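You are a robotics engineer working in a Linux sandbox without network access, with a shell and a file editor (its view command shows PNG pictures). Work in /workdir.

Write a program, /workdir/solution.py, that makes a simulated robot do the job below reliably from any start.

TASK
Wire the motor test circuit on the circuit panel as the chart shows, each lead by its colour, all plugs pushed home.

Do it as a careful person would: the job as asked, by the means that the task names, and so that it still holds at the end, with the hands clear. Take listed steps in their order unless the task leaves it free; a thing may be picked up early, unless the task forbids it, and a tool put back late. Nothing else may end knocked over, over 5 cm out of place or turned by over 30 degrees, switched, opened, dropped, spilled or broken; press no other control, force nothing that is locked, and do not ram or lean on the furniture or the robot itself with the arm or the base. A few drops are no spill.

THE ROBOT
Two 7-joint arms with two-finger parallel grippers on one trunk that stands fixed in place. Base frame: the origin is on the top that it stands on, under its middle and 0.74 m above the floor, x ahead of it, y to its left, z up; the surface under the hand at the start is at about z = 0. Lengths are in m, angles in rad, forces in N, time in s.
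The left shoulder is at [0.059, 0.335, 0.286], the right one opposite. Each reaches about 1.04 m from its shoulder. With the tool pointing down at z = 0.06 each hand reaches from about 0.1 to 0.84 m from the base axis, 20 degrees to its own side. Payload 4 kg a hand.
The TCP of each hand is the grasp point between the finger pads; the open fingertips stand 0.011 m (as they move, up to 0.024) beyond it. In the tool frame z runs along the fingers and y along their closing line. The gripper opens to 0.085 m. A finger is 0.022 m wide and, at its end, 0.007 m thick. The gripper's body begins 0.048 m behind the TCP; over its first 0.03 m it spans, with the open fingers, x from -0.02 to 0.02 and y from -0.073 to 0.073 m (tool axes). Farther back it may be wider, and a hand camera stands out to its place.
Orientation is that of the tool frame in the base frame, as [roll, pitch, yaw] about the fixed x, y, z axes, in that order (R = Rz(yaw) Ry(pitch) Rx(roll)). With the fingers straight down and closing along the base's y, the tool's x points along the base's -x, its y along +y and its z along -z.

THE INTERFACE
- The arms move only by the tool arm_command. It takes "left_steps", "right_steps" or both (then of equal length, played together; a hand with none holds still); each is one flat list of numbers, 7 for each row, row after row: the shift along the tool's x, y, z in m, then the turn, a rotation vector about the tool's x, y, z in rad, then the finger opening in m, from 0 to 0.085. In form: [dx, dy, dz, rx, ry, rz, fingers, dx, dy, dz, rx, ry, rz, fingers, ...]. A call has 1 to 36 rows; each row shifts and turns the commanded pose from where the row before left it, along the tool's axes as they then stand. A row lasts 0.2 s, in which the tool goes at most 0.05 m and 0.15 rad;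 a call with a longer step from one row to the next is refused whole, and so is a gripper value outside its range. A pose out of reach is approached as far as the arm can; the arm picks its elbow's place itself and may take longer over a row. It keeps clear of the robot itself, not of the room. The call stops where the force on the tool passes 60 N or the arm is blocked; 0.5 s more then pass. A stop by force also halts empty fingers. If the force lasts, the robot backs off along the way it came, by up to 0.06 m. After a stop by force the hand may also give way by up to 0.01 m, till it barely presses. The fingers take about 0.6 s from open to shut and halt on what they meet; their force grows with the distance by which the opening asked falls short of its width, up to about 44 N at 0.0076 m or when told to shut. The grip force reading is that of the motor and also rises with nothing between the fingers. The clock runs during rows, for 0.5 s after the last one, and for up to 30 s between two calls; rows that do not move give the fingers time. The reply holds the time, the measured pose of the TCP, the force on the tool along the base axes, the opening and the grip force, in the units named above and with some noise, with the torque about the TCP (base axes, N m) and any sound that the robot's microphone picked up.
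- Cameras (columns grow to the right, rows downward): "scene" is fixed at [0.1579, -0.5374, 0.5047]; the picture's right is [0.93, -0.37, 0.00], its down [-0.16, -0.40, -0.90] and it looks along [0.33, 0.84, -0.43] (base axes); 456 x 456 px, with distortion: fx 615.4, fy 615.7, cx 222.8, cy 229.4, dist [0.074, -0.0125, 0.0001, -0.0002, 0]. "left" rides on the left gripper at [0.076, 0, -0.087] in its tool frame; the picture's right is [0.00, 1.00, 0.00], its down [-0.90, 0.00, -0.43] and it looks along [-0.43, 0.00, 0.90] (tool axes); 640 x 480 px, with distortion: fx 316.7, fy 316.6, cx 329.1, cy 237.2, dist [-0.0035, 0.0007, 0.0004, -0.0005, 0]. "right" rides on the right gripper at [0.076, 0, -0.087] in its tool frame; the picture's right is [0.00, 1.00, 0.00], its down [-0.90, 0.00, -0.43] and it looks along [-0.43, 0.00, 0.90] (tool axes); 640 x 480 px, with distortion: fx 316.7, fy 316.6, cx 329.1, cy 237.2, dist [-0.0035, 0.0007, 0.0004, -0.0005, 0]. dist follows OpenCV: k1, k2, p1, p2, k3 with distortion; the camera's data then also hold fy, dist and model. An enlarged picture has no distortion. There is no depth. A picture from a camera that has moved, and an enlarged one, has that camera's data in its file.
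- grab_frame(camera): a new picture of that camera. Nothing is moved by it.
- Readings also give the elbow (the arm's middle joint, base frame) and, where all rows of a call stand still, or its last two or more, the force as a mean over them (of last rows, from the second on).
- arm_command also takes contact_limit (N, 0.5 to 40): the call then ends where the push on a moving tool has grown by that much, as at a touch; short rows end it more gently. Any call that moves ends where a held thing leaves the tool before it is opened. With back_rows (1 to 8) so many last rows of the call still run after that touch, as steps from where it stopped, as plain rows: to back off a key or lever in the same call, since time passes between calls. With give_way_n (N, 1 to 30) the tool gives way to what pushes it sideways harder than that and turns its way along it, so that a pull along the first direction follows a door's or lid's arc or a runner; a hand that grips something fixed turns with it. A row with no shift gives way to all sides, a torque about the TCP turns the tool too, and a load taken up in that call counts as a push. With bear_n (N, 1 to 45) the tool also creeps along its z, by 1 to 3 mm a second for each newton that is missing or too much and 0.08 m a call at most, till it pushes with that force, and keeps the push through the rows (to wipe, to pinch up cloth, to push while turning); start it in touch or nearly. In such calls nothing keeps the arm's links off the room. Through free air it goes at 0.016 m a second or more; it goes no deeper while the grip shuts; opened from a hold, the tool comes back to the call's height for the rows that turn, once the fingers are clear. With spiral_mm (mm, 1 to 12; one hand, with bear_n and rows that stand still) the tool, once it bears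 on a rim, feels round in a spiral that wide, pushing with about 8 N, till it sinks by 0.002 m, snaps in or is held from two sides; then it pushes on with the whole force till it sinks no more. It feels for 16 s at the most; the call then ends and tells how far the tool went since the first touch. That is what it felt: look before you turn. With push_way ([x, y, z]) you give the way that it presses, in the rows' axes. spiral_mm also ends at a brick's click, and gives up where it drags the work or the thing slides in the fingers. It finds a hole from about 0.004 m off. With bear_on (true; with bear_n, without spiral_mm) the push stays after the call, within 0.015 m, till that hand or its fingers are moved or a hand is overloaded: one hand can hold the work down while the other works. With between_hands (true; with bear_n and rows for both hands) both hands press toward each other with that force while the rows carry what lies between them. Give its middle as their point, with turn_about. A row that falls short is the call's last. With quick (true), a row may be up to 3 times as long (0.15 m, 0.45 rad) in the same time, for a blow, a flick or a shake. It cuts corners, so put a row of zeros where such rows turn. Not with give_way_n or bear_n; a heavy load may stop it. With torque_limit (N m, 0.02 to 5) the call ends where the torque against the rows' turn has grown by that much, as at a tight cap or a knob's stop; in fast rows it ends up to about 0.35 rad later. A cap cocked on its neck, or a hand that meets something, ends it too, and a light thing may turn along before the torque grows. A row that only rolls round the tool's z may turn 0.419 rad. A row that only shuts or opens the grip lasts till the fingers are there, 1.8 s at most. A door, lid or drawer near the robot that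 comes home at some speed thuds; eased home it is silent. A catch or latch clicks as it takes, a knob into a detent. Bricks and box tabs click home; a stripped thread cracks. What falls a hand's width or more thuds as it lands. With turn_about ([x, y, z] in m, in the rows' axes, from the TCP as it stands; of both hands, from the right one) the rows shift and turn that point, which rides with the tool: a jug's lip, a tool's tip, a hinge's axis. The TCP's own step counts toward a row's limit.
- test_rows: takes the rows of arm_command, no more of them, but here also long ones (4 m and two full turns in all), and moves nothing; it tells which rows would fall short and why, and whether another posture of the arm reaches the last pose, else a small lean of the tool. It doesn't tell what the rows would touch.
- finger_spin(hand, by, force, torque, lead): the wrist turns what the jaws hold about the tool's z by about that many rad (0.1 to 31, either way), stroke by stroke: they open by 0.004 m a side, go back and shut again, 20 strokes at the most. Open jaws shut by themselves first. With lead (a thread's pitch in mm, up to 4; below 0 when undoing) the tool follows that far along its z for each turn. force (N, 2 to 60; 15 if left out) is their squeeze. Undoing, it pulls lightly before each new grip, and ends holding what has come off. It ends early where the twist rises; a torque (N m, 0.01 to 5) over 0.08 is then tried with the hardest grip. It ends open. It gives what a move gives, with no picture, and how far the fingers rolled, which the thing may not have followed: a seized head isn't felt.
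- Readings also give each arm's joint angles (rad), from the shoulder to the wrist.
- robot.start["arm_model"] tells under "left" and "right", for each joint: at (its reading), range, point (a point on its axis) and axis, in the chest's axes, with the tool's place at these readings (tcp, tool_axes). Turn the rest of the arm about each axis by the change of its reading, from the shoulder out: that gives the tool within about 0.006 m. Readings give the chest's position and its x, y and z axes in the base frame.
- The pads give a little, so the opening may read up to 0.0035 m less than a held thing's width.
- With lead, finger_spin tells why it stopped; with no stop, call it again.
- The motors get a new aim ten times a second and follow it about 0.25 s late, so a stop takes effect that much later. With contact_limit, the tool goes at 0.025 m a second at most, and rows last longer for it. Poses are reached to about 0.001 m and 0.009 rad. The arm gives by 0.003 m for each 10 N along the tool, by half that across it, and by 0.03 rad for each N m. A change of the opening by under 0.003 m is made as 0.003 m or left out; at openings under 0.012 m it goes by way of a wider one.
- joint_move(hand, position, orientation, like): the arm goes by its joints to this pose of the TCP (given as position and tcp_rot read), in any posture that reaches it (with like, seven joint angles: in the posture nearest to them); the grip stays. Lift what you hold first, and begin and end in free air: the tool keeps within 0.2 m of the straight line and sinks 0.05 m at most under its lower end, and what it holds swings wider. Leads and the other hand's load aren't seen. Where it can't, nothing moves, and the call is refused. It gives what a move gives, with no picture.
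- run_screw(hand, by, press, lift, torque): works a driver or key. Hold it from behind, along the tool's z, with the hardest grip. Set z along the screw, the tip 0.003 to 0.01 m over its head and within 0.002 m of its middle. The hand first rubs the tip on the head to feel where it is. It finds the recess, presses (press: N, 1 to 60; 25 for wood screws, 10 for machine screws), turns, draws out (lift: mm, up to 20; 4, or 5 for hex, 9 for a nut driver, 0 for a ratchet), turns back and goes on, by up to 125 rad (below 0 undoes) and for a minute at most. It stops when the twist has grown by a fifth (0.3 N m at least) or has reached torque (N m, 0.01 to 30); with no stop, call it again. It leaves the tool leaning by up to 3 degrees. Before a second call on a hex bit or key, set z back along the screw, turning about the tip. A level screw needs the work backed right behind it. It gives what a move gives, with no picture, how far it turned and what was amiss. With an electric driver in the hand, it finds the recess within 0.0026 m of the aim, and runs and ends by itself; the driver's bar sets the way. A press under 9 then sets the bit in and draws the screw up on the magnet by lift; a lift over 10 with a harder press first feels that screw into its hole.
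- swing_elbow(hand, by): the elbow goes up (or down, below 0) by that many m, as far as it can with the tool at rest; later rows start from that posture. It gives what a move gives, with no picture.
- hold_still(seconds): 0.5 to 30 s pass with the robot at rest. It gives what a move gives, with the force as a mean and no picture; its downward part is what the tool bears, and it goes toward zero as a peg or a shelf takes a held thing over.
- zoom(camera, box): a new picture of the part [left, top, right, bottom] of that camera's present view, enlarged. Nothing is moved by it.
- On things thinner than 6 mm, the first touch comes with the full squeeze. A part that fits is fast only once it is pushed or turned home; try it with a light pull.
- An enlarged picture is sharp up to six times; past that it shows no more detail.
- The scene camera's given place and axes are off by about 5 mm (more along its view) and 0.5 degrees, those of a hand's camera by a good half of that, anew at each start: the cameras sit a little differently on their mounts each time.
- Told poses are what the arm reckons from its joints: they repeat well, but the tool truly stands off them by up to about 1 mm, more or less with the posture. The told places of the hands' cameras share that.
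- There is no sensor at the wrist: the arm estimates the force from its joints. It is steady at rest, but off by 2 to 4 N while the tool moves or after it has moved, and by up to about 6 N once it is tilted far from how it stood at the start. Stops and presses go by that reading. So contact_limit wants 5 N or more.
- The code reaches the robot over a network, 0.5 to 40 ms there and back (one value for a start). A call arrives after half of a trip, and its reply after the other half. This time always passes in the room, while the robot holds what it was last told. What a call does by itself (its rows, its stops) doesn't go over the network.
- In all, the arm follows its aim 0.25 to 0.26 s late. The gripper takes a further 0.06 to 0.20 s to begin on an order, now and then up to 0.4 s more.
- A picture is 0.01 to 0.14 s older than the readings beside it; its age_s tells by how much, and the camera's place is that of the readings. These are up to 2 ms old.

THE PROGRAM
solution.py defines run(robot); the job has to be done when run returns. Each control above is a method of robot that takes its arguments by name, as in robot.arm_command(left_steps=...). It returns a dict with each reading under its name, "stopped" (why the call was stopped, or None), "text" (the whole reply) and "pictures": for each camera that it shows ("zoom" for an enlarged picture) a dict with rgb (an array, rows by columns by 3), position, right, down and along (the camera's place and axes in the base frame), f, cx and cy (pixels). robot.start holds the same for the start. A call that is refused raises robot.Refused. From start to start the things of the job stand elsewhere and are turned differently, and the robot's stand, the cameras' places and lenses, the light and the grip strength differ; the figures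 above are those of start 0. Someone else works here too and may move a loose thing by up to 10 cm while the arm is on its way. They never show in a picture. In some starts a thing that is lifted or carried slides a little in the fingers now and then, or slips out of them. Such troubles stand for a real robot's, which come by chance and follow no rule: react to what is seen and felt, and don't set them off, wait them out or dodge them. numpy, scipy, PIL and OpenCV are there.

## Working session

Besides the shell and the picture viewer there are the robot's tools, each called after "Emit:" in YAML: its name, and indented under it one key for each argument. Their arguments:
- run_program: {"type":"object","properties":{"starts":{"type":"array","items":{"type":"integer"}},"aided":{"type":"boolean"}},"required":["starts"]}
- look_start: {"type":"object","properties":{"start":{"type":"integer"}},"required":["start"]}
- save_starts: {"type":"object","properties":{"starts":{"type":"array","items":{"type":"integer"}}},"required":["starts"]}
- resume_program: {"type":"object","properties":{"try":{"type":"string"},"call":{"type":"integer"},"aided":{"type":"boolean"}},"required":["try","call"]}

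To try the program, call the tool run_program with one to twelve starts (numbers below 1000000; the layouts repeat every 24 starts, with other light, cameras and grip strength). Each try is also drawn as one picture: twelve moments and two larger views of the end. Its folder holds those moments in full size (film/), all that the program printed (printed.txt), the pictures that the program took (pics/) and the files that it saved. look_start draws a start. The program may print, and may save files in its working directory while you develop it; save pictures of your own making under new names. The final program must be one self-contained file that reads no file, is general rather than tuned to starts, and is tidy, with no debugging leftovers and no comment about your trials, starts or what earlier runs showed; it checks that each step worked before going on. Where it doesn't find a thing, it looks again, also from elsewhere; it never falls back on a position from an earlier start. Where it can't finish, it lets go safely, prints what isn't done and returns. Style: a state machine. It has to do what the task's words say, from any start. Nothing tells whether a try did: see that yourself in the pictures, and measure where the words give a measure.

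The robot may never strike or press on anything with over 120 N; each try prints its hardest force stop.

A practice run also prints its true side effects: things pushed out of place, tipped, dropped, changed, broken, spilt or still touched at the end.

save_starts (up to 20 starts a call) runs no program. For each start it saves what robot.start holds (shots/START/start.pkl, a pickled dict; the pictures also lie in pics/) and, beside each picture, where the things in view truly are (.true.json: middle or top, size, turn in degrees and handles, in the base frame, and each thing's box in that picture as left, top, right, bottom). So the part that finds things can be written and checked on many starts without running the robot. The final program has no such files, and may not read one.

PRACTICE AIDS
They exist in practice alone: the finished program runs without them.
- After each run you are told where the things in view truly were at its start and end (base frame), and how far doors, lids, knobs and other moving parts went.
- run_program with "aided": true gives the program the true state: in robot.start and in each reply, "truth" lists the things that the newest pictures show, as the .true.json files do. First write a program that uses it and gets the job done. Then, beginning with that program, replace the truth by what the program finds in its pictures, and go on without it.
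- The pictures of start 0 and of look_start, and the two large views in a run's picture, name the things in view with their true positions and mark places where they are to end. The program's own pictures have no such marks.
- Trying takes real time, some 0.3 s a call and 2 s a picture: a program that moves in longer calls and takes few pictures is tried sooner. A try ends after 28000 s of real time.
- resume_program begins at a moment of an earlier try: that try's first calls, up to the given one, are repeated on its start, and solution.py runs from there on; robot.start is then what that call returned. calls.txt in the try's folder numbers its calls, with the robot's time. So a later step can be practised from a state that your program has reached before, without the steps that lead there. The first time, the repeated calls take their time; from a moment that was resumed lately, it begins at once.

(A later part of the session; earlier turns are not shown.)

```bash
cd /workdir; cat src/g_job.py
```

```text
# ---------------------------------------------------------------- the job

@dataclass
class Errand:
    """One plug on its way to a socket."""
    colour: str
    socket: str
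    plug: Plug
    pinch: Pinch = None
    direct: bool = True
    layings: int = 0


class Job:
    """The state machine: each state is a method that gives the next state."""

    MOST_STEPS, MOST_TROUBLES = 400, 40

    def __init__(self, robot):
        self.room = Room()
        self.rig = Rig(robot, self.room)
        self.planner = Planner(self.rig)
        self.wiring = None
        self.seated = []
        self.loose = {}
        self.surveyed = []
        self.views = []
        self.errand = None
        self.holder, self.held = None, None
        self.failed = []
        self.unchecked = []
        self.retaken = []

    def run(self):
        state, troubles = self.survey, 0
        for _ in range(self.MOST_STEPS):
            try:
                state = state()
            except (Trouble, ValueError, IndexError, cv2.error) as trouble:
                troubles += 1
                print(f"{state.__name__}: {trouble}")
                state = self.recover if self.wiring else state
            if state is None or troubles > self.MOST_TROUBLES:
                break
        self.finish()

    # ------------------------------------------------------------ what is known

    @property
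    def standing(self):
        return [Plug(self.room.socket(name), -UP) for name in self.seated]

    def other_plugs(self, plug=None):
        return self.standing + [each for plugs in self.loose.values() for each in plugs if each is not plug]

    def open_sockets(self, colour):
        return sorted((name for name in self.wiring[colour] if name not in self.seated),
                      key=lambda name: SOCKETS[name][0])

    def colour_of(self, socket):
        return next(colour for colour, ends in self.wiring.items() if socket in ends)

    def leash(self, colour):
        """The top of a lead's seated plug and how far the other plug may go from it."""
        for name in self.wiring[colour]:
            if name in self.seated:
                return self.room.socket(name) + PLUG_BODY * UP, LEASH
        return None

    @property
    def socket_points(self):
        return place(self.room.panel, SOCKET_POINTS)

    def check_hold(self):
        if not 0.004 < self.rig.width(self.holder) < 0.0155:
            raise Trouble(f"the {self.holder} hand does not hold the {self.errand.colour} plug")

    # ------------------------------------------------------------ getting to know the room

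    def survey(self):
        """Find the walls and the panel, roughly, and the chart if it is in sight."""
        rig, room = self.rig, self.room
        for hand in OTHER:
            rig.grip(hand, NARROW)
        starts = {hand: rig.pose(hand) for hand in OTHER}
        shifts = ((0, 0, 0), (-0.07, 0, -0.02), (0.06, -0.04, -0.02), (-0.07, -0.1, -0.02), (0, -0.1, -0.02),
                  (-0.05, -0.2, -0.01), (-0.07, 0.08, -0.01))
        for shift, hand in itertools.product(shifts, OTHER):
            if any(shift):
                found = rig.route(rig.stance(hand), shifted(starts[hand], shift), rig.stance(OTHER[hand]))
                if not found or shift[1 if hand == "left" else 0] > 0:
                    continue
                rig.move(hand, found[0])
            self.surveyed.append((hand, view := rig.look(hand)))
            if hand == "right" or any(shift):
                room.panel = search_panel(view) if room.panel is None else room.panel
                room.chart = search_chart(view) if room.chart is None else room.chart
            self.find_walls(hand)
            if room.panel is not None and len(room.walls) == 2:
                rig.duck("right")
                return self.seek_chart if room.chart is None else self.calibrate
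        raise Trouble("the walls and the panel were not all found")

    def seek_chart(self):
        """Look for the chart beyond the panel, from high above and from several sides."""
        rig, room = self.rig, self.room
        patch = grid((-0.05, 0.05), np.linspace(-0.15, 0.15, 4)).reshape(-1, 3)
        for hand, aside, turn in (("right", -0.05, 10), ("left", 0, -25), ("right", -0.2, 0), ("left", 0.15, -10)):
            if rig.take_view(hand, room.panel[:3, 3] + (0.25, aside, 0.13) + patch, heading(turn, 45), 0.45):
                room.chart = search_chart(rig.look(hand))
            if room.chart is not None:
                return self.calibrate
            rig.make_room(hand, room.panel[:3, 3])
        raise Trouble("the chart was not found")

    def survey_views(self):
        """The survey's views, with all that is known by now of the cameras' seats and of what hides things."""
        for hand, view in self.surveyed:
            view.pose = view.tool @ self.rig.mount[hand]
            view.screens += self.room.screens()
        return [view for _, view in self.surveyed]

    def find_walls(self, hand):
        """Look for the left wall in the left hand's newest view, and for the back wall in all views."""
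        walls, newest = self.room.walls, self.surveyed[-1][1]
        if "left" not in walls and hand == "left":
            if wall := find_left_wall([newest], np.arange(86, 94.1, 0.5), (newest.eye[1] + 0.05, 1.0)):
                walls["left"] = wall
        elif "left" in walls and "back" not in walls:
            if wall := find_back_wall(self.survey_views(), walls["left"], (0.55, 0.95)):
                walls["back"] = wall

    def refine_walls(self):
        walls, views, around = self.room.walls, self.survey_views(), np.array([-0.045, 0.045])
        facings = azimuth(walls["left"][0]) + np.arange(-1, 1.1, 0.25)
        walls["left"] = find_left_wall(views, facings, walls["left"][1] + around) or walls["left"]
        walls["back"] = find_back_wall(views, walls["left"], walls["back"][1] + around) or walls["back"]

    def calibrate(self):
        """Measure how the cameras sit on the hands, from several views of the sockets."""
        rig, room, sightings = self.rig, self.room, []
        for hand, tops in (("right", (180, 90, 0)), ("left", (90, 0, -90))):
            if np.linalg.norm(rig.pose(OTHER[hand])[:2, 3] - room.panel[:2, 3]) < 0.3:
                rig.make_room(OTHER[hand], room.panel[:3, 3])
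            for top in tops:
                if rig.take_view(hand, self.socket_points, -UP, 0.27, heading(top)):
                    view = rig.look(hand, self.socket_points, 0.03)
                    pose = search_panel(view, room.panel)
                    pose = search_panel(rig.look(hand)) if pose is None else pose
                    if pose is not None:
                        if gap(pose, room.panel)[0] > 0.02:
                            sightings.clear()
                        room.panel = pose
                        sightings.append((hand, view, panel_collars(view, pose)))
            rig.raise_elbow(hand)
        counts = [sum(np.isfinite(pixels).sum() // 2 for each, _, pixels in sightings if each == hand)
                  for hand in OTHER]
        if min(counts) < 14:
            raise Trouble("too few sockets were seen")
        mounts, panel, miss = calibrate(sightings, room.panel)
        if miss > 0.2 * MM:
            raise Trouble("the views of the panel disagree")
        rig.mount, room.panel = mounts, panel
        room.labels = photograph_labels([view for _, view, _ in sightings], panel)
        self.refine_walls()
        return self.read

    def read(self):
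        """Read from the chart which lead joins which sockets."""
        rig, room = self.rig, self.room
        for hand, turn, down in (("left", -15, 45), ("right", 10, 45), ("right", 20, 30), ("left", -25, 30)):
            dots = place(room.chart @ CHART_FACE, DOT_POINTS)
            corners = place(room.chart @ CHART_FACE, grid((-0.2, 0.2), (0.01, 0.25)).reshape(-1, 3))
            sight = heading(azimuth(room.chart[:3, 1]) + turn, down)
            if not rig.take_view(hand, np.vstack([dots, dots, corners]), sight, 0.34):
                rig.make_room(hand, dots.mean(0))
                continue
            view = rig.look(hand, corners, 0.02)
            if (chart := search_chart(view)) is not None:
                room.chart = chart
                view.screens = rig.camera(hand).screens
                self.wiring = read_chart(view, chart)
            if self.wiring:
                print("chart:", "; ".join(f"{colour} {a} to {b}" for colour, (a, b) in self.wiring.items()))
                return self.watch
            rig.make_room(hand, dots.mean(0))
        raise Trouble("the chart could not be read")

    # ------------------------------------------------------------ choosing a plug

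    def zones(self):
        """Patches of the table to look over, the likeliest first."""
        x, y = self.room.panel[:2, 3]
        beside = (y + PANEL_HALF[0] + self.room.walls["left"][1]) / 2 - 0.03
        patch = grid(np.linspace(-1, 1, 5), np.linspace(-1, 1, 5)).reshape(-1, 3)
        for middle, half in (((0.34, beside, 0), 0.17), ((x, y + 0.08, FACE), 0.14), ((0.22, beside, 0), 0.12),
                             ((0.5, beside, 0), 0.12), ((x, y - 0.1, FACE), 0.15), ((0.34, beside, 0), 0.1)):
            points = middle + half * patch
            yield points[(self.room.side_distance(points) > 0.02) & (self.room.ground_distance(points) > -MM)]

    def look_over(self, points):
        """Views of these points from both hands."""
        rig = self.rig
        sights = {"right": heading(75, 48), "left": heading(-60, 80)}
        for hand in OTHER:
            rig.unroll(hand, anywhere=True)
            rig.raise_elbow(hand)
        stuck = [hand for hand in OTHER if not rig.take_view(hand, points, sights[hand], 0.38)]
        for hand in stuck:
            rig.take_view(hand, points, sights[hand], 0.34)
        self.relocate_panel(*sorted(OTHER, key=lambda hand: -rig.camera(hand).shows(self.socket_points).sum()))
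        views = [rig.look(hand, points, 0.05) for hand in OTHER]
        for hand in OTHER:
            rig.unroll(hand, anywhere=True)
        return views

    def relocate_panel(self, *hands):
        """Measure the panel's pose anew with the first of these hands' cameras that shows it; gives that view."""
        hands = [hand for hand in hands if self.rig.camera(hand).shows(self.socket_points).sum() > 1]
        for points, hand in itertools.product((self.socket_points, None), hands):
            view = self.rig.look(hand, points, 0.03)
            if (pose := locate_panel(view, self.room.panel, self.room.labels)) is not None:
                self.room.panel = pose
                return view
        return None

    def find_panel(self, busy):
        """Measure the panel's pose with a busy hand's camera, else with the other hand's; gives that view."""
        if view := self.relocate_panel(busy):
            return view
        free = OTHER[busy]
        sight = heading(azimuth(self.room.panel[:3, 3] - self.rig.pose(free)[:3, 3]), 60)
        self.rig.take_view(free, self.socket_points, sight, 0.3)
        return self.relocate_panel(free)

    def watch(self):
        """Find the loose plugs and choose the next one; a lead that is begun comes first."""
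        if "pop" in self.rig.heard:
            self.unchecked = sorted({*self.unchecked, *self.seated})
            self.rig.heard.remove("pop")
        if self.unchecked:
            return self.inspect
        if len(self.seated) == 2 * len(self.wiring):
            return None
        begun = [name for name in self.seated if self.open_sockets(self.colour_of(name))]
        urgent = [name for name in begun if self.retaken.count(name) < 3]
        for points in self.zones():
            self.views = self.look_over(points)
            self.loose = {colour: find_plugs(self.views, colour, self.room, self.standing)[:count]
                          for colour in self.wiring if (count := len(self.open_sockets(colour)))}
            self.errand = self.choose([self.colour_of(name) for name in urgent] or list(self.loose))
            if self.errand:
                return self.approach
        if urgent:
            self.errand = Errand(self.colour_of(urgent[0]), urgent[0], Plug(self.room.socket(urgent[0]), -UP))
            return self.unplug
        self.unchecked = [name for colour in self.wiring for name in self.open_sockets(colour)]
        self.failed.clear()
        self.retaken.clear()
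        raise Trouble("no plug was found that a hand can take")

    def crowding(self, colour, plug):
        """How much of other leads lies on and beside a plug's sleeve."""
        aside = unit(np.cross(plug.axis, UP))
        points = plug.at(np.arange(-0.016, 0.03, 0.002))[:, None] + np.outer(np.arange(-7, 8) * 0.002, aside)
        return self.views[0].sample(self.views[0].foreign(colour), points).mean()

    def choose(self, colours):
        """An errand for one of these leads: straight to a socket if that can be done, else to a better place.

        A lead that spans the panel comes last, as its cord will lie over other sockets.
        """
        def cost(colour, plug):
            span = np.linalg.norm(np.subtract(*(SOCKETS[name] for name in self.wiring[colour])))
            return (np.linalg.norm(plug.middle - self.room.panel[:3, 3]) + 2 * self.crowding(colour, plug)
                    - 0.3 * plug.match + 0.15 * len(self.failures_near(plug)) + 0.6 * (span > 0.15))

        plugs = sorted(((colour, plug) for colour in colours for plug in self.loose[colour]),
                       key=lambda pair: cost(*pair))
        for direct, margin in ((True, MM), (False, MM), (True, -0.008), (False, -0.008)):
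            for colour, plug in plugs:
                socket = self.open_sockets(colour)[0]
                if pinch := self.find_pinch(colour, socket, plug, direct, margin):
                    return Errand(colour, socket, plug, pinch, direct)
        return None

    def failures_near(self, plug):
        return [pinch for each, pinch in self.failed if np.linalg.norm(each.middle - plug.middle) < 0.015]

    def has_room(self, plug, grip, margin):
        """Whether the gripper keeps this margin to the other plugs on its last way to a grip."""
        return grip is not None and plug_clearance([grip, grip @ motion(-0.012 * UP)],
                                                   self.other_plugs(plug)) >= margin

    def find_pinch(self, colour, socket, plug, direct, margin):
        rig, failed, tries = self.rig, self.failures_near(plug), {hand: 0 for hand in OTHER}
        if len(failed) >= 5 or direct and sum(pinch.bite == BITE for pinch in filter(None, failed)) >= 2:
            return None
        aside = functools.cache(lambda hand: (rig.way_out(hand, plug.front) or (None, rig.stance(hand)))[1])
        for pinch in pinches(plug, direct):
            if pinch in failed or tries[pinch.hand] >= 8:
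                continue
            grip, stance = pinch.pose(plug, self.room), rig.stance(pinch.hand)
< truncated lines 304-478 >
...nsert

    def insert(self):
        """Carry the plug over its socket, clear that of cords, push the plug home and let it go."""
        rig, errand, hand = self.rig, self.errand, self.holder
        avoided, strokes, snags, pushes, misses = [], 0, 0, 0, 0
        for _ in range(14):
            socket = self.room.socket(errand.socket)
            found = self.with_room(hand, socket, lambda arm, other: self.planner.insertion(
                arm, self.held, errand.socket, self.standing, other, self.leash(errand.colour), avoided))
            if not found or pushes > 3 or misses > 4:
                break
            path, camera = found
            rig.move(hand, path)
            self.check_hold()
            if not (view := self.find_panel(hand)):
                avoided.append(camera)
                continue
            if np.linalg.norm(self.room.socket(errand.socket) - socket) > 0.01:
                continue
            self.view_from_side(misses + pushes)
            if not self.measure_held(hand, misses + pushes > 1):
                misses += 1
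                continue
            if not rig.trace(rig.stance(hand), chain(rig.pose(hand), self.over_socket(0, camera)), None):
                continue
            if cord := strokes < 4 and self.cord_in_way(view, pushes > 0):
                self.push_aside(camera, *cord, turned=strokes == 2)
                strokes += 1
                continue
            if pushes:
                self.push_aside(camera, heading(camera + 90 + 90 * pushes), 0, turned=False)
            self.unchecked = [errand.socket]
            entered = self.feel_in(camera)
            cord = entered and snags < 5 and self.cord_under_sleeve()
            if entered and not cord and self.push_home() and (self.held_height < 0.0027 or pushes > 1):
                return self.let_stand
            self.draw_out()
            if (snags if cord else pushes) > 0:
                avoided.append(camera)
            if cord:
                self.push_aside(camera, *cord, turned=snags == 2)
                snags += 1
            else:
                pushes += 1
        self.failed.append((errand.plug, errand.pinch))
        raise Trouble(f"the {errand.colour} plug did not go into {errand.socket}")

    def over_socket(self, height, camera):
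        return self.planner.upright(self.held, self.errand.socket, height, camera)

    @property
    def held_height(self):
        return place(self.rig.pose(self.holder), self.held.front)[2] - FACE

    def cord_in_way(self, view, suspected):
        """Where a cord lies across the errand's socket; unless one is suspected, the free hand has to see it too."""
        socket = self.room.socket(self.errand.socket)
        if not (cord := cord_across([view], socket)):
            return None
        second = self.rig.look(OTHER[self.holder], socket[None], 0.03)
        if second.shows(socket + 0.012 * LIES[:24]).all():
            return cord_across([view, second], socket)
        return cord if suspected else None

    def cord_under_sleeve(self):
        """Where a cord runs so close to the held plug's pin that the sleeve would come down on it."""
        plug = self.held.moved(self.rig.pose(self.holder))
        return cord_at_pin([self.rig.look(hand, plug.ends[:1], 0.03) for hand in OTHER], plug)

    def push_aside(self, camera, way, distance, turned):
        """Let the pin push a cord off the socket: the way that has more room, or else, if turned, the other."""
        rig, hand = self.rig, self.holder
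        onward, back = (self.planner.stroke(self.held, self.errand.socket, camera, sign * way, sign * distance,
                                            self.standing) for sign in (1, -1))
        stroke = onward if (len(onward) + 2 * distance / MM + 2 > len(back)) != turned else back
        if stroke:
            rig.line(hand, shifted(stroke[0], 0.006 * UP), 0.015)
            rig.play(hand, stroke, contact_limit=8)
            rig.line(hand, shifted(rig.pose(hand), 0.012 * UP), 0.006)

    def feel_in(self, camera):
        """Feel for the hole with light touches of the pin; tells whether the pin went in."""
        rig, hand = self.rig, self.holder
        above, inside = self.over_socket(PIN + 0.004, camera), self.over_socket(PIN - 0.005, camera)
        rig.line(hand, above, 0.015)
        for offset in place(on_table(0, 0, np.radians(camera)), PROBES):
            start = shifted(above, offset)
            if self.held_height < PIN + 0.003:
                rig.move(hand, chain(rig.pose(hand), shifted(rig.pose(hand), 0.004 * UP), start, pace=0.005))
            rig.trim(hand, start)
            rig.play(hand, sweep(start, shifted(inside, offset), 0.002), contact_limit=7)
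            if not PIN - 0.0018 < self.held_height < PIN + 0.0025:
                return self.held_height < PIN
        return False

    def push_home(self):
        """Press the held plug down, harder each time, till it is heard to snap in; tells whether it did.

        The hand gives way sideways, so that the pin does not jam.
        """
        rig, still, way = self.rig, [np.zeros(6)] * 8, self.held.axis.tolist()
        rig.heard.discard("snap")
        for force in (16, 21, 26, 32):
            rig.command(self.holder, still, bear_n=force, push_way=way, give_way_n=2)
            self.check_hold()
            if "snap" in rig.heard or not -0.005 < self.held_height < PIN - 0.0018:
                break
        rig.command(self.holder, still, bear_n=2, push_way=way)
        return "snap" in rig.heard

    def draw_out(self):
        """Draw the held plug up out of its socket; if the panel comes along, it is set down again."""
        rig, hand, pose, panel = self.rig, self.holder, self.rig.pose(self.holder), self.room.panel
        rig.line(hand, shifted(pose, 0.022 * UP), 0.005)
        if rig.force(hand)[2] < -4.5 and (not self.relocate_panel(hand) or gap(self.room.panel, panel)[0] > 0.002):
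            rig.play(hand, sweep(rig.pose(hand), pose, 0.003))
            raise Trouble(f"the plug sticks in {self.errand.socket}")
        rig.line(hand, shifted(pose, 0.07 * UP), 0.015)
        self.check_hold()
        self.unchecked = []
        rig.heard.discard("pop")

    def let_stand(self):
        """Let go of a plug that is home; after the last one, all are to be checked."""
        self.seated.append(self.errand.socket)
        self.unchecked = list(self.seated) if len(self.seated) == 2 * len(self.wiring) else []
        print(f"{self.errand.colour} plug is in {self.errand.socket}")
        self.release()
        return self.watch

    def release(self):
        """Open the holding hand and draw it back, away from the cord and up out of its reach."""
        rig, hand = self.rig, self.holder
        rig.grip(hand, NARROW)
        self.holder = self.held = None
        pose = rig.pose(hand)
        path = chain(pose, pose @ motion((0.004, 0, -0.03)), raised(pose @ motion((0.02, 0, -0.08))), pace=0.02)
        if rig.trace(rig.stance(hand), path, rig.stance(OTHER[hand])):
            rig.move(hand, path)
        rig.back_off(hand)
        pose = rig.pose(hand)
        path = sweep(pose, shifted(pose, max(0.23 - pose[2, 3], 0.01) * UP), 0.025)
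        if rig.trace(rig.stance(hand), path, rig.stance(OTHER[hand])):
            rig.play(hand, path)

    def lay_down(self):
        """Put the held plug down at a place where it is easy to take."""
        rig, errand, hand = self.rig, self.errand, self.holder
        errand.layings += 1
        found = errand.layings < 3 and self.with_room(
            hand, rig.pose(hand)[:3, 3], lambda arm, other: self.planner.laying(
                arm, self.held, other, self.other_plugs(errand.plug), self.leash(errand.colour),
                [plug for plug, _ in self.failed]))
        if found:
            path, pose = found
            rig.move(hand, path)
            near = shifted(pose, 0.01 * UP)
            rig.play(hand, sweep(rig.pose(hand), near, 0.005) + sweep(near, pose, 0.002), contact_limit=8)
            if gap(rig.pose(hand), pose)[0] > 0.025:
                self.failed.append((self.held.moved(pose), None))
                raise Trouble("the hand met something on its way down")
        else:
            self.sink(hand)
        self.release()
        return self.watch

    def sink(self, hand):
        """Lower the held plug as far as there is room under the hand."""
        rig, stance = self.rig, self.rig.stance(hand)
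        for depth in np.arange(self.held.moved(stance.pose).ends[:, 2].min() - 0.004, 0.01, -0.008):
            path = sweep(stance.pose, shifted(stance.pose, -depth * UP), 0.005)
            if plug_clearance(path, self.standing) > 0.004 and rig.trace(stance, path, rig.stance(OTHER[hand])):
                rig.play(hand, path, contact_limit=7)
                return

    def free_hands(self):
        """Draw both hands back; they open, unless one still holds a plug that is not in a socket."""
        rig = self.rig
        if self.holder and (rig.width(self.holder) < 0.003 or self.unchecked):
            self.holder = self.held = None
        for hand in sorted(OTHER, key=lambda each: each == self.holder):
            if hand != self.holder:
                rig.grip(hand, NARROW)
            rig.back_off(hand)

    def recover(self):
        """Free the hands after a step has failed.

        A plug that is still held is to be put down; on the spot, if the panel has been drawn along.
        """
        self.free_hands()
        if not self.holder:
            return self.watch
        before = self.room.panel
        self.find_panel(self.holder)
        if gap(self.room.panel, before)[0] > 0.02:
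            self.errand.layings = 2
        return self.lay_down

    # ------------------------------------------------------------ plugs that stand in sockets

    def take_standing(self, hands):
        """Shut one of these hands on the errand's plug where it stands, from a new side each time."""
        rig, errand = self.rig, self.errand
        self.held = Plug(np.array([0.003, 0, FINGERTIP + 0.012]), heading(0, -75))
        self.retaken.append(errand.socket)
        first = 135 * self.retaken.count(errand.socket)
        for hand, camera in itertools.product(hands, range(first, first + 360, 45)):
            grip = self.over_socket(errand.plug.front[2] - FACE, camera)
            others = [plug for plug in self.standing if np.linalg.norm(plug.front - errand.plug.front) > 0.015]
            if plug_clearance([grip], others) > 0.002 and self.planner.reach_down(rig.stance(hand), grip, None):
                if found := self.with_room(hand, errand.plug.front,
                                           lambda arm, other: self.planner.reach_down(arm, grip, other)):
                    break
        else:
            raise Trouble(f"the plug in {errand.socket} cannot be reached")
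        rig.move(hand, found[0])
        if self.relocate_panel(hand):
            grip = self.over_socket(errand.plug.front[2] - FACE, camera)
        rig.line(hand, grip, 0.005, contact_limit=8)
        self.unchecked = [errand.socket]
        rig.grip(hand, 0)
        if not 0.008 < rig.width(hand) < 0.0128:
            raise Trouble(f"the fingers did not shut on the plug in {errand.socket} alone")
        self.holder = hand

    def unplug(self):
        """Take a lead's first plug out again and draw the lead aside, as its other plug cannot be taken."""
        self.take_standing(["left"])
        self.draw_out()
        self.seated.remove(self.errand.socket)
        self.failed.clear()
        self.rig.make_room(self.holder, self.room.panel[:3, 3])
        self.check_hold()
        return self.lay_down

    # ------------------------------------------------------------ the end

    def inspect(self):
        """Look whether plugs stand in the sockets that are still to be checked, and are home.

        A plug that has snapped in counts as home unless it is seen to stand high or to be gone.
        """
        rig, room, heights, empty = self.rig, self.room, {}, set()

        def is_home(name):
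            return name in self.seated and name not in empty and heights.get(name, 0) < 0.0055

        for hand, turn, down in (("right", 35, 48), ("left", -45, 48), ("right", 80, 42), ("left", -80, 42),
                                 ("right", 0, 55), ("left", 0, 55)):
            doubtful = [name for name in self.unchecked if name not in empty
                        and (name not in heights or name in self.seated and not is_home(name))]
            if not doubtful:
                break
            points = np.array([room.socket(name) + height * UP for name in doubtful for height in (0.003, 0.03)])
            sight = heading(azimuth(room.panel[:3, 1]) + turn, down)
            rig.make_room(OTHER[hand], room.panel[:3, 3])
            if not rig.take_view(hand, points, sight, 0.28) or not self.relocate_panel(hand):
                continue
            for name in doubtful:
                view = rig.look(hand, Plug(room.socket(name), -UP).ends, 0.015)
                if (height := standing_height(view, self.colour_of(name), room.socket(name))) is not None:
                    heights[name] = min(height, heights.get(name, 1))
                elif np.isfinite(find_discs(view, room.panel, [SOCKETS[name]], COLLAR)).all():
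                    empty.add(name)
        self.seated = [name for name in self.seated if name not in self.unchecked or is_home(name)]
        self.unchecked = [name for name in heights if name not in self.seated and name not in empty]
        if not self.unchecked:
            return self.watch
        name = self.unchecked[0]
        self.errand = Errand(self.colour_of(name), name, Plug(room.socket(name) + heights[name] * UP, -UP))
        return self.press

    def press(self):
        """Take a plug that stands in its socket without being home, and push it down or put it in anew."""
        self.take_standing(["right", "left"])
        if self.push_home():
            return self.let_stand
        self.draw_out()
        return self.insert

    def finish(self):
        """Leave the hands empty and clear, and tell what is not done."""
        for step in (self.free_hands, self.lay_down, self.release):
            if self.room.panel is not None and (self.holder or step == self.free_hands):
                try:
                    step()
                except Trouble as trouble:
                    print(f"finish: {trouble}")
        missing = [f"{colour} plug in {name}" for colour in self.wiring or () for name in self.open_sockets(colour)]
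        missing += [f"check of {name}" for name in self.unchecked]
        if not self.wiring:
            print("not done: the chart was not read, and no lead is wired")
        else:
            print(f"not done: {', '.join(missing)}" if missing else "done: all plugs are home")


def run(robot):
    Job(robot).run()
```

```bash
cd /workdir; sed -n 300,480p src/g_job.py
```

```text
        for pinch in pinches(plug, direct):
            if pinch in failed or tries[pinch.hand] >= 8:
                continue
            grip, stance = pinch.pose(plug, self.room), rig.stance(pinch.hand)
            if not self.has_room(plug, grip, margin) or not self.planner.reach_down(stance, grip, None):
                continue
            tries[pinch.hand] += 1
            taker = rig.stance(OTHER[pinch.hand])
            found = (self.planner.reach_down(stance, grip, taker)
                     or self.planner.reach_down(stance, grip, taker := aside(taker.hand)))
            if found and (not direct or self.planner.meeting(found[1], between_jaws(plug.moved(inverse(grip))),
                                                             taker, socket, self.standing, self.leash(colour))):
                return pinch
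        return None

    # ------------------------------------------------------------ moving a plug

    def with_room(self, hand, point, plan):
        """What plan, a function of both arms' stances, gives; the other hand makes room if need be."""
        rig = self.rig
        if not (found := plan(rig.stance(hand), rig.stance(OTHER[hand]))):
            rig.make_room(OTHER[hand], point)
            if not (found := plan(rig.stance(hand), rig.stance(OTHER[hand]))):
                rig.raise_elbow(hand)
                found = plan(rig.stance(hand), rig.stance(OTHER[hand]))
        return found

    def look_closely(self, hand, colour, seen):
        """The plug under a hand, measured anew; if it is doubtful, the hand looks from a second place."""
        rig, room, pose = self.rig, self.room, self.rig.pose(hand)
        views = [rig.look(hand, seen.ends, 0.02), *self.views]
        plug = find_again(views, colour, room, self.standing, seen)
        if plug and plug.match > 0.42 and in_stereo(views, plug):
            return plug
        for shift in ((-0.03, 0.045, -0.01), (-0.03, -0.045, -0.01), (-0.055, 0, -0.01)):
            path = chain(pose, pose @ motion(shift), pose, pace=0.02)
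            if rig.trace(rig.stance(hand), path, rig.stance(OTHER[hand])):
                rig.line(hand, pose @ motion(shift), 0.02)
                views[1:] = [rig.look(hand, seen.ends, 0.02)]
                rig.line(hand, pose, 0.02)
                return find_again(views, colour, room, self.standing, seen) or plug
        return plug

    def approach(self):
        """Go over the chosen plug and look at it closely; choose anew if it lies otherwise."""
        rig, room = self.rig, self.room
        for _ in range(3):
            errand, seen = self.errand, self.errand.plug
            hand, grip = errand.pinch.hand, errand.pinch.pose(seen, room)
            self.failed.append((seen, errand.pinch))
            found = self.with_room(hand, seen.front, lambda arm, other: self.planner.reach_down(arm, grip, other))
            if not found:
                raise Trouble("the way to the plug is not free")
            rig.move(hand, found[0])
            if not (plug := self.look_closely(hand, errand.colour, seen)):
                self.failed += [(seen, None)] * 2
                raise Trouble(f"the {errand.colour} plug is not where it was seen")
            errand.plug = plug
            self.loose[errand.colour] = [plug] + [
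                each for each in self.loose[errand.colour]
                if each is not seen and np.linalg.norm(each.middle - plug.middle) > 0.009]
            if plug.offset(seen) > 0.015:
                self.failed.pop()
            elif (grip := errand.pinch.pose(plug, room)) is not None and self.with_room(
                    hand, plug.front, lambda arm, other: rig.trace(arm, chain(arm.pose, grip), other)):
                return self.pick
            rig.back_off(hand)
            self.errand = self.choose([errand.colour])
            if not self.errand:
                break
        raise Trouble("no grip was found for the plug")

    def pick(self):
        """Take the plug under the hand and lift it."""
        rig, errand, hand = self.rig, self.errand, self.errand.pinch.hand
        grip = errand.pinch.pose(errand.plug, self.room)
        rig.line(hand, grip @ motion(-0.016 * UP), 0.005, contact_limit=10)
        if rig.play(hand, sweep(rig.pose(hand), grip, 0.004), contact_limit=8):
            rig.line(hand, rig.pose(hand) @ motion(-1.5 * MM * UP))
        if place(inverse(grip), rig.pose(hand)[:3, 3])[2] < -0.0045:
            return self.shove
        held = between_jaws(errand.plug.moved(inverse(rig.pose(hand))))
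        rig.grip(hand, 0)
        if not 0.004 < rig.width(hand) < 0.0128:
            return self.shove
        self.holder, self.held = hand, held
        rig.move(hand, chain(rig.pose(hand), grip @ HOVER, raised(grip @ HOVER), pace=0.02))
        self.check_hold()
        return self.hand_over if errand.direct and rig.width(hand) > 0.0085 else self.lay_down

    def shove(self):
        """The fingers did not get the plug alone; if another lies against it, push it back along its length."""
        rig, plug, pinch, hand = self.rig, self.errand.plug, self.errand.pinch, self.errand.pinch.hand
        rig.grip(hand, NARROW)
        rig.line(hand, pinch.pose(plug, self.room) @ HOVER, 0.02)
        if (away := free_side(rig.look(hand, plug.ends, 0.02), plug)) is None:
            raise Trouble(f"the fingers did not shut on the {self.errand.colour} plug alone")
        stroke = self.planner.shoving(rig.stance(hand), pinch, plug, away, rig.stance(OTHER[hand]), self.standing)
        if not stroke:
            raise Trouble("two plugs lie together, with no room to part them")
        rig.grip(hand, 0)
        rig.move(hand, chain(rig.pose(hand), stroke[0] @ HOVER, stroke[0] @ motion(-0.016 * UP), pace=0.02))
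        rig.line(hand, stroke[0], 0.004, contact_limit=8)
        rig.play(hand, stroke[1:], contact_limit=7)
        rig.line(hand, rig.pose(hand) @ HOVER, 0.02)
        return self.recover

    def measure_held(self, first, lenient):
        """Where the held plug is, trusting the first hand's camera most; None if it is not seen.

        A plug that is about to go into a socket has to show its pin if it seems to have slid.
        """
        rig, pose, colour = self.rig, self.rig.pose(self.holder), self.errand.colour
        expected = self.held.moved(pose)
        views = [rig.look(hand, expected.ends, 0.012) for hand in (first, OTHER[first])]
        plug = refit_plug(views, colour, expected, pose[:3, 1], lenient)
        if plug and first == self.holder:
            plug = along_pin(views[1], colour, plug, pose[:3, 1]) or (plug if plug.offset(expected) < 0.004 else None)
        if plug:
            self.held = between_jaws(plug.moved(inverse(pose)))
        return plug

    def view_from_side(self, attempt):
        """Let the free hand's camera see the held plug about along the line of the jaws, anew at each attempt."""
        rig, pose, hand = self.rig, self.rig.pose(self.holder), OTHER[self.holder]
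        side = pose[:3, 1] * np.sign(pose[:3, 1] @ (pose[:3, 3] - rig.pose(hand)[:3, 3]))
        turn, down = ((0, 35), (25, 45), (-25, 28))[attempt % 3]
        watched = self.held.moved(pose).at(np.linspace(-0.04, 0.005, 6))
        if not rig.take_view(hand, watched, sight := heading(azimuth(side) + turn, down), 0.25):
            rig.make_room(hand, pose[:3, 3])
            rig.take_view(hand, watched, sight, 0.25)

    def takeover_grip(self, twist, plug):
        """The taker's path to just behind the held plug, and its grip; or None."""
        rig, giver = self.rig, self.rig.stance(self.holder)
        taker = rig.stance(OTHER[self.holder])
        for lean in (20, 15, 10, 4):
            if (grip := Takeover(twist, lean).pose(self.held)) is not None:
                grip = shifted(giver.pose @ grip, plug.front - place(giver.pose, self.held.front))
                path = chain(taker.pose, grip @ APPROACH, grip @ motion((0.004, 0, -0.012)), pace=0.02)
                if rig.trace(taker, path + [grip], giver):
                    return path, grip
        return None

    def hand_over(self):
        """Pass the plug to the other hand, which takes it from behind."""
        rig, errand, giver, taker = self.rig, self.errand, self.holder, OTHER[self.holder]
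        twists = []
        for attempt in range(4):
            takeovers = [each for each in TAKEOVERS + STRAIGHT_TAKEOVERS if each.twist not in twists]
            meeting = self.with_room(giver, rig.pose(giver)[:3, 3], lambda arm, other: self.planner.meeting(
                arm, self.held, other, errand.socket, self.standing, self.leash(errand.colour), takeovers))
            if not meeting:
                raise Trouble("the hands cannot meet")
            rig.move(giver, meeting.path)
            self.check_hold()
            if not rig.go(taker, rig.pose(giver) @ meeting.takeover.pose(self.held) @ APPROACH):
                continue
            if not (plug := self.measure_held(taker, attempt > 0)):
                twists.append(meeting.takeover.twist)
            elif found := self.takeover_grip(meeting.takeover.twist, plug):
                break
            rig.back_off(taker)
        else:
            raise Trouble(f"the {errand.colour} plug is not offered well")
        path, grip = found
        rig.move(taker, path)
        rig.line(taker, grip, 0.004, contact_limit=9)
        rig.trim(taker, grip)
        held = between_jaws(plug.moved(inverse(rig.pose(taker))))
        rig.grip(taker, 0)
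        if not 0.007 < rig.width(taker) < 0.0135:
            raise Trouble(f"the {taker} hand missed the plug")
        self.holder, self.held = taker, held
        rig.grip(giver, NARROW)
        rig.line(giver, rig.pose(giver) @ HOVER, 0.02)
        self.check_hold()
        self.failed.pop()
        return self.insert

    def insert(self):
```

```bash
cd /workdir; cat src/e_rig.py
```

```text
# ---------------------------------------------------------------- moving

def too_near(free):
    """Whether a path with these clearances ends too near to something, or gets nearer to it than it began."""
    return free[-1] < 0 or free.min() < min(free[0] - MM, 0)


class Rig:
    """The robot's controls, with checks, and paths that keep clear of the room."""

    def __init__(self, robot, room):
        self.robot, self.room, self.reading = robot, room, robot.start
        x, _, z = np.array(self.reading["chest axes"])
        chest = frame(self.reading["chest position"], z, x)
        self.arms = {hand: Arm(self.reading["arm_model"][hand], chest) for hand in OTHER}
        self.opening = {hand: min(self.width(hand), 0.085) for hand in OTHER}
        self.mount = {hand: CAMERA for hand in OTHER}
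        self.caution = 0.02
        self.heard = set()

    def pose(self, hand):
        pose = motion(self.reading[f"{hand}_position"])
        pose[:3, :3] = Rotation.from_euler("xyz", self.reading[f"{hand}_tcp_rot"]).as_matrix()
        return pose

    def width(self, hand):
        return self.reading[f"{hand}_gripper_width"]

    def force(self, hand):
        return np.array(self.reading[f"{hand}_force"])

    def stance(self, hand):
        joints = np.array(self.reading[f"{hand}_joint angles"])
        tool, points, _ = self.arms[hand].forward(joints)
        return Stance(hand, joints, self.pose(hand), Arm.skeleton(tool, points))

    def command(self, hand, steps, **options):
        """Play rows of six numbers with the hand's opening; gives the reason of a stop."""
        for first in range(0, len(steps), 36):
            rows = [float(v) for step in steps[first:first + 36] for v in (*step, self.opening[hand])]
            try:
                self.reading = self.robot.arm_command(**{f"{hand}_steps": rows}, **options)
            except self.robot.Refused as refusal:
                raise Trouble(f"the {hand} hand's move was refused: {refusal}") from refusal
            self.heard.update(word for line in self.reading["text"].splitlines() if line.startswith("heard")
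                              for word in ("snap", "pop") if word in line)
            if self.reading["stopped"]:
                return self.reading["stopped"]
        return None

    def play(self, hand, poses, **options):
        """Lead the tool through these poses; gives the reason of a stop."""
        chain = [self.pose(hand), *poses, poses[-1]]
        steps = [inverse(a) @ b for a, b in zip(chain, chain[1:])]
        return self.command(hand, [(*s[:3, 3], *turn_of(s[:3, :3])) for s in steps], **options)

    def paced(self, hand, poses):
        """A path with more poses where a joint would have to turn so fast that the elbow takes another way."""
        joints, path = self.stance(hand).joints, [self.pose(hand)]
        for pose in poses:
            before, joints = joints, (self.arms[hand].follow(joints, [pose], strict=False) or [joints])[0]
            step, count = inverse(path[-1]) @ pose, int(np.abs(joints - before).max() / 0.165) + 1
            path += [path[-1] @ motion(share * step[:3, 3], share * turn_of(step[:3, :3]))
                     for share in np.arange(1, count + 1) / count]
        return path[1:]

    def sure_part(self, hand, poses):
        """How many of these poses can be played before the elbow, which picks its own way, could meet a wall."""
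        stance = self.stance(hand)
        if not (followed := self.arms[hand].follow(stance.joints, poses, strict=False)):
            return len(poses)
        elbows = np.vstack([stance.skeleton[ELBOW], followed[1][:, ELBOW]])
        doubt = np.minimum(0.2 * np.cumsum(np.linalg.norm(np.diff(elbows, axis=0), axis=1)), 0.035)
        free = self.room.side_distance(elbows) - LINK_RADII[ELBOW]
        return int(np.logical_and.accumulate(free[1:] - doubt > min(0.004, free[0] - 0.004)).sum())

    def move(self, hand, poses, **options):
        """Play a path that has to be followed to its end, in parts where the elbow has little room."""
        poses = self.paced(hand, poses)
        while poses:
            if not (count := self.sure_part(hand, poses)):
                self.raise_elbow(hand)
                poses[:1] = sweep(self.pose(hand), poses[0])
                if not (count := self.sure_part(hand, poses)):
                    raise Trouble(f"the {hand} elbow has no room")
            self.arrive(hand, poses[:count], **options)
            poses = poses[count:]

    def arrive(self, hand, poses, **options):
        """Play a path and check that the hand got to its end; a blocked arm goes back a little."""
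        path = [self.pose(hand), *poses]
        stopped = self.play(hand, poses, **options)
        misses = [gap(self.pose(hand), pose) @ np.array([1, 0.2]) for pose in path]
        if stopped and "blocked" in stopped:
            self.play(hand, chain(self.pose(hand), *path[max(np.argmin(misses) - 1, 0)::-1][:4]))
            self.caution = min(self.caution + 0.008, 0.05)
        elif not stopped and 0.004 < misses[-1] < 0.03:
            stopped = self.play(hand, poses[-1:], **options)
        distance, angle = gap(self.pose(hand), poses[-1])
        if stopped or distance > 0.006 or angle > 0.05:
            raise Trouble(f"the {hand} hand did not arrive ({stopped or 'it fell short'})")

    def attempt(self, hand, poses):
        """Play a path that may be given up on the way; tells whether the hand got to its end."""
        try:
            self.move(hand, poses)
        except Trouble:
            return False
        return True

    def line(self, hand, target, pace=0.04, **options):
        self.move(hand, sweep(self.pose(hand), target, pace), **options)

    def trim(self, hand, target):
        """Take out what is left of the way to a pose that has to be exact."""
        distance, angle = gap(self.pose(hand), target)
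        if distance > 0.5 * MM or angle > 0.008:
            self.line(hand, target, 0.01)

    def go(self, hand, target):
        """Travel through free air, from above if there is room, so as not to catch a cord from below.

        Tells whether there was a way.
        """
        for rise in (0.05, 0, 0.05, 0):
            above, other = shifted(target, rise * UP), self.stance(OTHER[hand])
            found, descent = self.route(self.stance(hand), above, other), chain(above, target, pace=0.02)
            if found and self.trace(found[1], descent, other):
                self.move(hand, found[0] + descent)
                return True
            if not rise:
                self.raise_elbow(hand)
        return False

    def grip(self, hand, opening):
        self.opening[hand] = opening
        self.command(hand, [np.zeros(6)] * 2)

    def unrolling(self, stance, pose=None):
        """A pose, by default just over the present one, and its joint angles with no link rolled round.

        None unless the arm is free to swing there.
        """
        arm, other = self.arms[stance.hand], self.stance(OTHER[stance.hand])
        pose = shifted(stance.pose, 0.04 * UP) if pose is None else pose
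        if (joints := arm.unrolled(pose)) is None:
            return None
        way = [arm.forward(each)[:2] for each in np.linspace(stance.joints, joints, 24)]
        tools, skeletons = np.array([tool for tool, _ in way]), np.array([arm.skeleton(*each) for each in way])
        places, ends = tools[:, :3, 3], tools[[0, -1], :3, 3]
        if segment_distance(places, *ends).max() > 0.185 or places[:, 2].min() < ends[:, 2].min() - 0.04:
            return None
        if too_near(self.clearance(tools, other, 0.13)) or too_near(self.link_clearance(skeletons, other)):
            return None
        return pose, joints

    def unroll(self, hand, anywhere=False):
        """Swing an empty hand's arm back by its joints if a link has rolled round toward its stops.

        With anywhere, the hand may go to a resting place for that.
        """
        stance = self.stance(hand)
        if Arm.roll(stance.joints) < 1 or not self.opening[hand]:
            return
        anywhere, poses = anywhere and Arm.roll(stance.joints) > 1.3, [None]
        if anywhere:
            poses += sorted(self.resting_places(hand), key=lambda pose: gap(stance.pose, pose) @ np.array([1, 0.1]))
        for pose, joints in filter(None, (self.unrolling(stance, each) for each in poses)):
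            with contextlib.suppress(self.robot.Refused):
                self.reading = self.robot.joint_move(
                    hand=hand, position=pose[:3, 3].tolist(), like=joints.tolist(),
                    orientation=Rotation.from_matrix(pose[:3, :3]).as_euler("xyz").tolist())
                return
        found = anywhere and self.way_out(hand, self.pose(OTHER[hand])[:3, 3],
                                          lambda end: Arm.roll(end.joints) < 1 or self.unrolling(end), 600)
        if found and self.attempt(hand, found[0]):
            self.unroll(hand)

    def raise_elbow(self, hand):
        """Undo the elbow's drift to the side, as far as there is room."""
        self.unroll(hand)
        stance = self.stance(hand)
        skeletons = self.arms[hand].swing(stance.joints)
        if len(skeletons):
            free = self.link_clearance(np.concatenate([stance.skeleton[None], skeletons]), self.stance(OTHER[hand]))
            free = free[1:] > min(free[0] - MM, 0.01)
            rise = skeletons[np.logical_and.accumulate(free), ELBOW, 2] - stance.skeleton[ELBOW, 2]
            if len(rise) and rise[-1] > 0.012:
                with contextlib.suppress(self.robot.Refused):
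                    self.reading = self.robot.swing_elbow(hand=hand, by=float(rise[-1]))

    def jaws(self, hand):
        """A gripper's boxes as its fingers stand; open ones are drawn a little thicker."""
        boxes = gripper_boxes(self.width(hand) + 0.003)
        inner = gripper_boxes(self.width(hand) - 0.002)[:FINGER_BOXES]
        return np.vstack([boxes, inner]) if self.opening[hand] else boxes

    def screens(self, hand, pose):
        """All that can hide a thing from a hand's camera when its tool has this pose."""
        other = self.stance(OTHER[hand])
        return [(pose, self.jaws(hand)), (other.pose, self.jaws(other.hand)), *other.screens(), *self.room.screens()]

    def camera(self, hand):
        pose = self.pose(hand)
        return Camera(pose @ self.mount[hand], self.screens(hand, pose))

    def look(self, hand, points=None, margin=0.0):
        """A picture from a hand's camera, enlarged to the part that shows these points."""
        box, camera = np.array([0, 0, 640, 480]), self.camera(hand)
        if points is not None:
            pixels, reach = camera.project(points), margin / camera.pixel_size(points)[:, None]
            low, high = np.clip([(pixels - reach).min(0), (pixels + reach).max(0)], 0, box[2:])
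            size = box[2:] * max(((high - low) / box[2:]).max(), 1 / 6)
            low = np.clip((low + high - size) / 2, 0, box[2:] - size)
            box = np.r_[low, low + size]
        reply = self.robot.zoom(camera=hand, box=[int(round(edge)) for edge in box])
        return View(reply["pictures"]["zoom"], self.pose(hand), self.mount[hand], camera.screens)

    def take_view(self, hand, points, sight, distance, top=None):
        """Bring a hand's camera to where it shows most of the points, seen about along sight.

        With top, a direction, the picture's top should lie that way. Tells whether it got there.
        """
        middle, stance, other = points.mean(0), self.stance(hand), self.stance(OTHER[hand])
        ways = frame(middle, sight, heading(0))[:3, :3]
        options = []
        for (side, off), scale, spin in itertools.product(
                [(0, 0), *itertools.product(range(0, 360, 60), (15, 30))], (1, 0.85, 1.2), range(0, 360, 30)):
            along = ways @ heading(side, off - 90)
            camera = frame(middle - scale * distance * along, along, ways @ heading(spin))
            pose = camera @ motion(turn=(-0.28, 0, 0)) @ inverse(CAMERA)
            way, turn = gap(stance.pose, pose)
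            cost = off / 60 + abs(scale - 1) + way + 0.15 * turn
            options.append((cost + (0 if top is None else angle_between(pose[:3, 0], top) / 60), pose))
        costs, poses = map(np.array, zip(*options))
        fit = self.arms[hand].within_reach(poses)
        fit[fit] = self.clearance(poses[fit], other, 0.11) > 0 if fit.any() else False
        queue, rolling = sorted((cost, index, False) for index, cost in enumerate(costs) if fit[index]), set()
        for _ in range(400):
            if not queue:
                break
            cost, index, rated = heapq.heappop(queue)
            if not rated:
                shown = Camera(poses[index] @ CAMERA, self.screens(hand, poses[index])).shows(points).mean()
                if shown > 0.4:
                    heapq.heappush(queue, (cost + 6 * (1 - shown), index, True))
            elif found := self.route(stance, poses[index], other):
                if Arm.roll(found[1].joints) < max(Arm.roll(stance.joints), 1.3) or index in rolling:
                    return self.attempt(hand, found[0])
                rolling.add(index)
                heapq.heappush(queue, (cost + 0.5, index, True))
        return False

    def resting_places(self, hand):
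        """Free poses for an idle hand, with its tool pointing about down."""
        side = self.arms[hand].points[1][1]
        poses = np.array([
            frame((x, side * share, z), heading(0, 90 - tilt), heading(yaw, 1))
            for x, share, z, tilt, yaw in itertools.product(
                (0.2, 0.28, 0.36, 0.44, 0.52), (0.4, 0.8, 1.0, 1.3, 1.6), (0.22, 0.32, 0.42), (-15, 0),
                range(0, 360, 90))])
        poses = poses[self.arms[hand].within_reach(poses)]
        return poses[self.clearance(poses, self.stance(OTHER[hand]), 0.11) > 0]

    def way_out(self, hand, point, suits=bool, tries=120):
        """The path that takes an idle hand well away from a point to a stance that suits, and that stance; or None."""
        stance, other = self.stance(hand), self.stance(OTHER[hand])
        for pose in sorted(self.resting_places(hand), key=lambda pose: gap(stance.pose, pose) @ np.array([0.2, 0.03])
                           - min(np.linalg.norm((pose[:3, 3] - point) * (1, 1, 0.4)), 0.45))[:tries]:
            if (found := self.route(stance, pose, other)) and suits(found[1]):
                return found
        return None

    def make_room(self, hand, point):
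        if found := self.way_out(hand, point):
            self.attempt(hand, found[0])

    def duck(self, hand):
        """Lower a hand whose arm stands close under the shelf."""
        stance, other = self.stance(hand), self.stance(OTHER[hand])
        path = sweep(stance.pose, shifted(stance.pose, (-0.02, 0, min(0.22 - stance.pose[2, 3], -0.02))), 0.02)
        if self.link_clearance(stance.skeleton[None], None) < 0 and self.trace(stance, path, other):
            self.play(hand, path)

    def back_off(self, hand):
        """Draw a hand back from whatever it is near, and up."""
        for _ in range(2):
            stance, other = self.stance(hand), self.stance(OTHER[hand])
            back, height = -stance.pose[:3, 2], stance.pose[2, 3]
            if height > 0.145 and np.linalg.norm(stance.pose[:3, 3] - other.pose[:3, 3]) > 0.12:
                return
            rise = max(0.16 - height, 0.04)
            for shift in (rise * back, rise * UP, rise * UP + 0.05 * heading(0), rise * UP - 0.05 * heading(0)):
                poses = sweep(stance.pose, shifted(stance.pose, shift), 0.02)
                if self.trace(stance, poses, other):
                    self.play(hand, poses)
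                    break

    def clearance(self, poses, other, floor):
        """For each pose, how far the gripper is from coming too near anything.

        It has to stay floor above the table; with no floor it may all but touch the
        table, the panel and the other gripper.
        """
        poses = np.array(poses)
        points = np.vstack([FINGER_POINTS, HAND_POINTS]) @ poses[:, :3, :3].transpose(0, 2, 1)
        points += poses[:, None, :3, 3]
        free = np.minimum(self.room.side_distance(points) - np.minimum(MARGINS + 0.008, 0.014),
                          self.room.ground_distance(points) - MARGINS)
        for arm in self.arms.values():
            free = np.minimum(free, segment_distance(points, arm.points[1] * (1, 1, 0), arm.points[1]) - 0.08)
        if floor:
            free = np.minimum(free, points[..., 2] - floor)
        free = free.min(1)
        if other is not None:
            near = np.linalg.norm(poses[:, None, :3, 3] - other.skeleton, axis=-1).min(1) < 0.36
            if near.any():
                points = points[near]
                links = cdist(points.reshape(-1, 3), other.skeleton) - LINK_RADII - 0.015
                body = box_distance(place(inverse(other.pose), points), HAND_BOXES[FINGER_BOXES:])
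                free[near] = np.min([free[near], links.reshape(len(points), -1).min(1),
                                     body.min(1) - (0.02 if floor else 0.002)], axis=0)
        return free

    def link_clearance(self, skeletons, other):
        """For each skeleton, how far the arm is from coming too near anything."""
        links = skeletons[:, 2:]
        free = np.minimum(self.room.side_distance(links), self.room.ground_distance(links)) - self.caution
        if other is not None:
            reach = np.linalg.norm(links[:, :, None] - other.skeleton, axis=-1) - LINK_RADII
            body = box_distance(place(inverse(other.pose), links), HAND_BOXES)
            free = np.min([free, reach.min(-1) - 0.015, body - 0.012], axis=0)
        return (free - LINK_RADII[2:]).min(1)

    def trace(self, stance, poses, other, floor=None):
        """How the arm stands after these poses, or None if it can't follow them safely."""
        arm = self.arms[stance.hand]
        if not arm.within_reach(np.array(poses[1:] or poses)).all():
            return None
        if too_near(self.clearance([stance.pose, *poses], other, floor)):
            return None
        if not (followed := arm.follow(stance.joints, poses)):
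            return None
        joints, skeletons = followed
        if arm.is_flipped(joints) and not arm.is_flipped(stance.joints):
            return None
        if too_near(self.link_clearance(np.concatenate([stance.skeleton[None], skeletons]), other)):
            return None
        return Stance(stance.hand, joints, poses[-1], skeletons[-1])

    def route(self, stance, target, other, leash=None):
        """A path through free air and the stance at its end, or None.

        With a leash, a point and a length, the tool stays so near to that point.
        """
        start = stance.pose
        floor = min(0.11, start[2, 3] - 0.05, target[2, 3] - 0.05)
        if not self.arms[stance.hand].within_reach(target) or self.clearance([target], other, floor) < 0:
            return None
        outward = unit((start[:3, 3] + target[:3, 3] - 2 * self.arms[stance.hand].points[1]) * (1, 1, 0))
        aside = unit(self.arms[stance.hand].points[1] * (0, 1, 0))
        detours = (0 * UP, 0.08 * UP, 0.05 * UP + 0.08 * outward, 0.05 * UP - 0.08 * outward,
                   0.05 * UP - 0.1 * aside, 0.05 * UP + 0.1 * aside)
        for long_way in (False, True):
            rough = sweep(start, target, 0.04, long_way)[::-3][::-1]
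            ending = self.arms[stance.hand].follow(stance.joints, rough, strict=False)
            if not ending or self.link_clearance(ending[1][-1:], other) < -0.005:
                continue
            for detour in detours:
                poses = sweep(start, target, 0.032 if detour.any() else 0.04, long_way)
                if detour.any():
                    bulge = np.minimum(1.3 * np.sin(np.linspace(0, np.pi, len(poses) + 1)[1:]), 1)
                    poses = [shifted(pose, share * detour) for pose, share in zip(poses, bulge)]
                places = np.array([start, *poses])[:, :3, 3]
                if np.linalg.norm(np.diff(places, axis=0), axis=1).max() > 0.049:
                    continue
                if leash:
                    reach = np.linalg.norm(places - leash[0], axis=1)
                    if reach.max() > max(leash[1], reach[0], reach[-1]) + MM:
                        continue
                if end := self.trace(stance, poses, other, floor):
                    return poses, end
        return None
```

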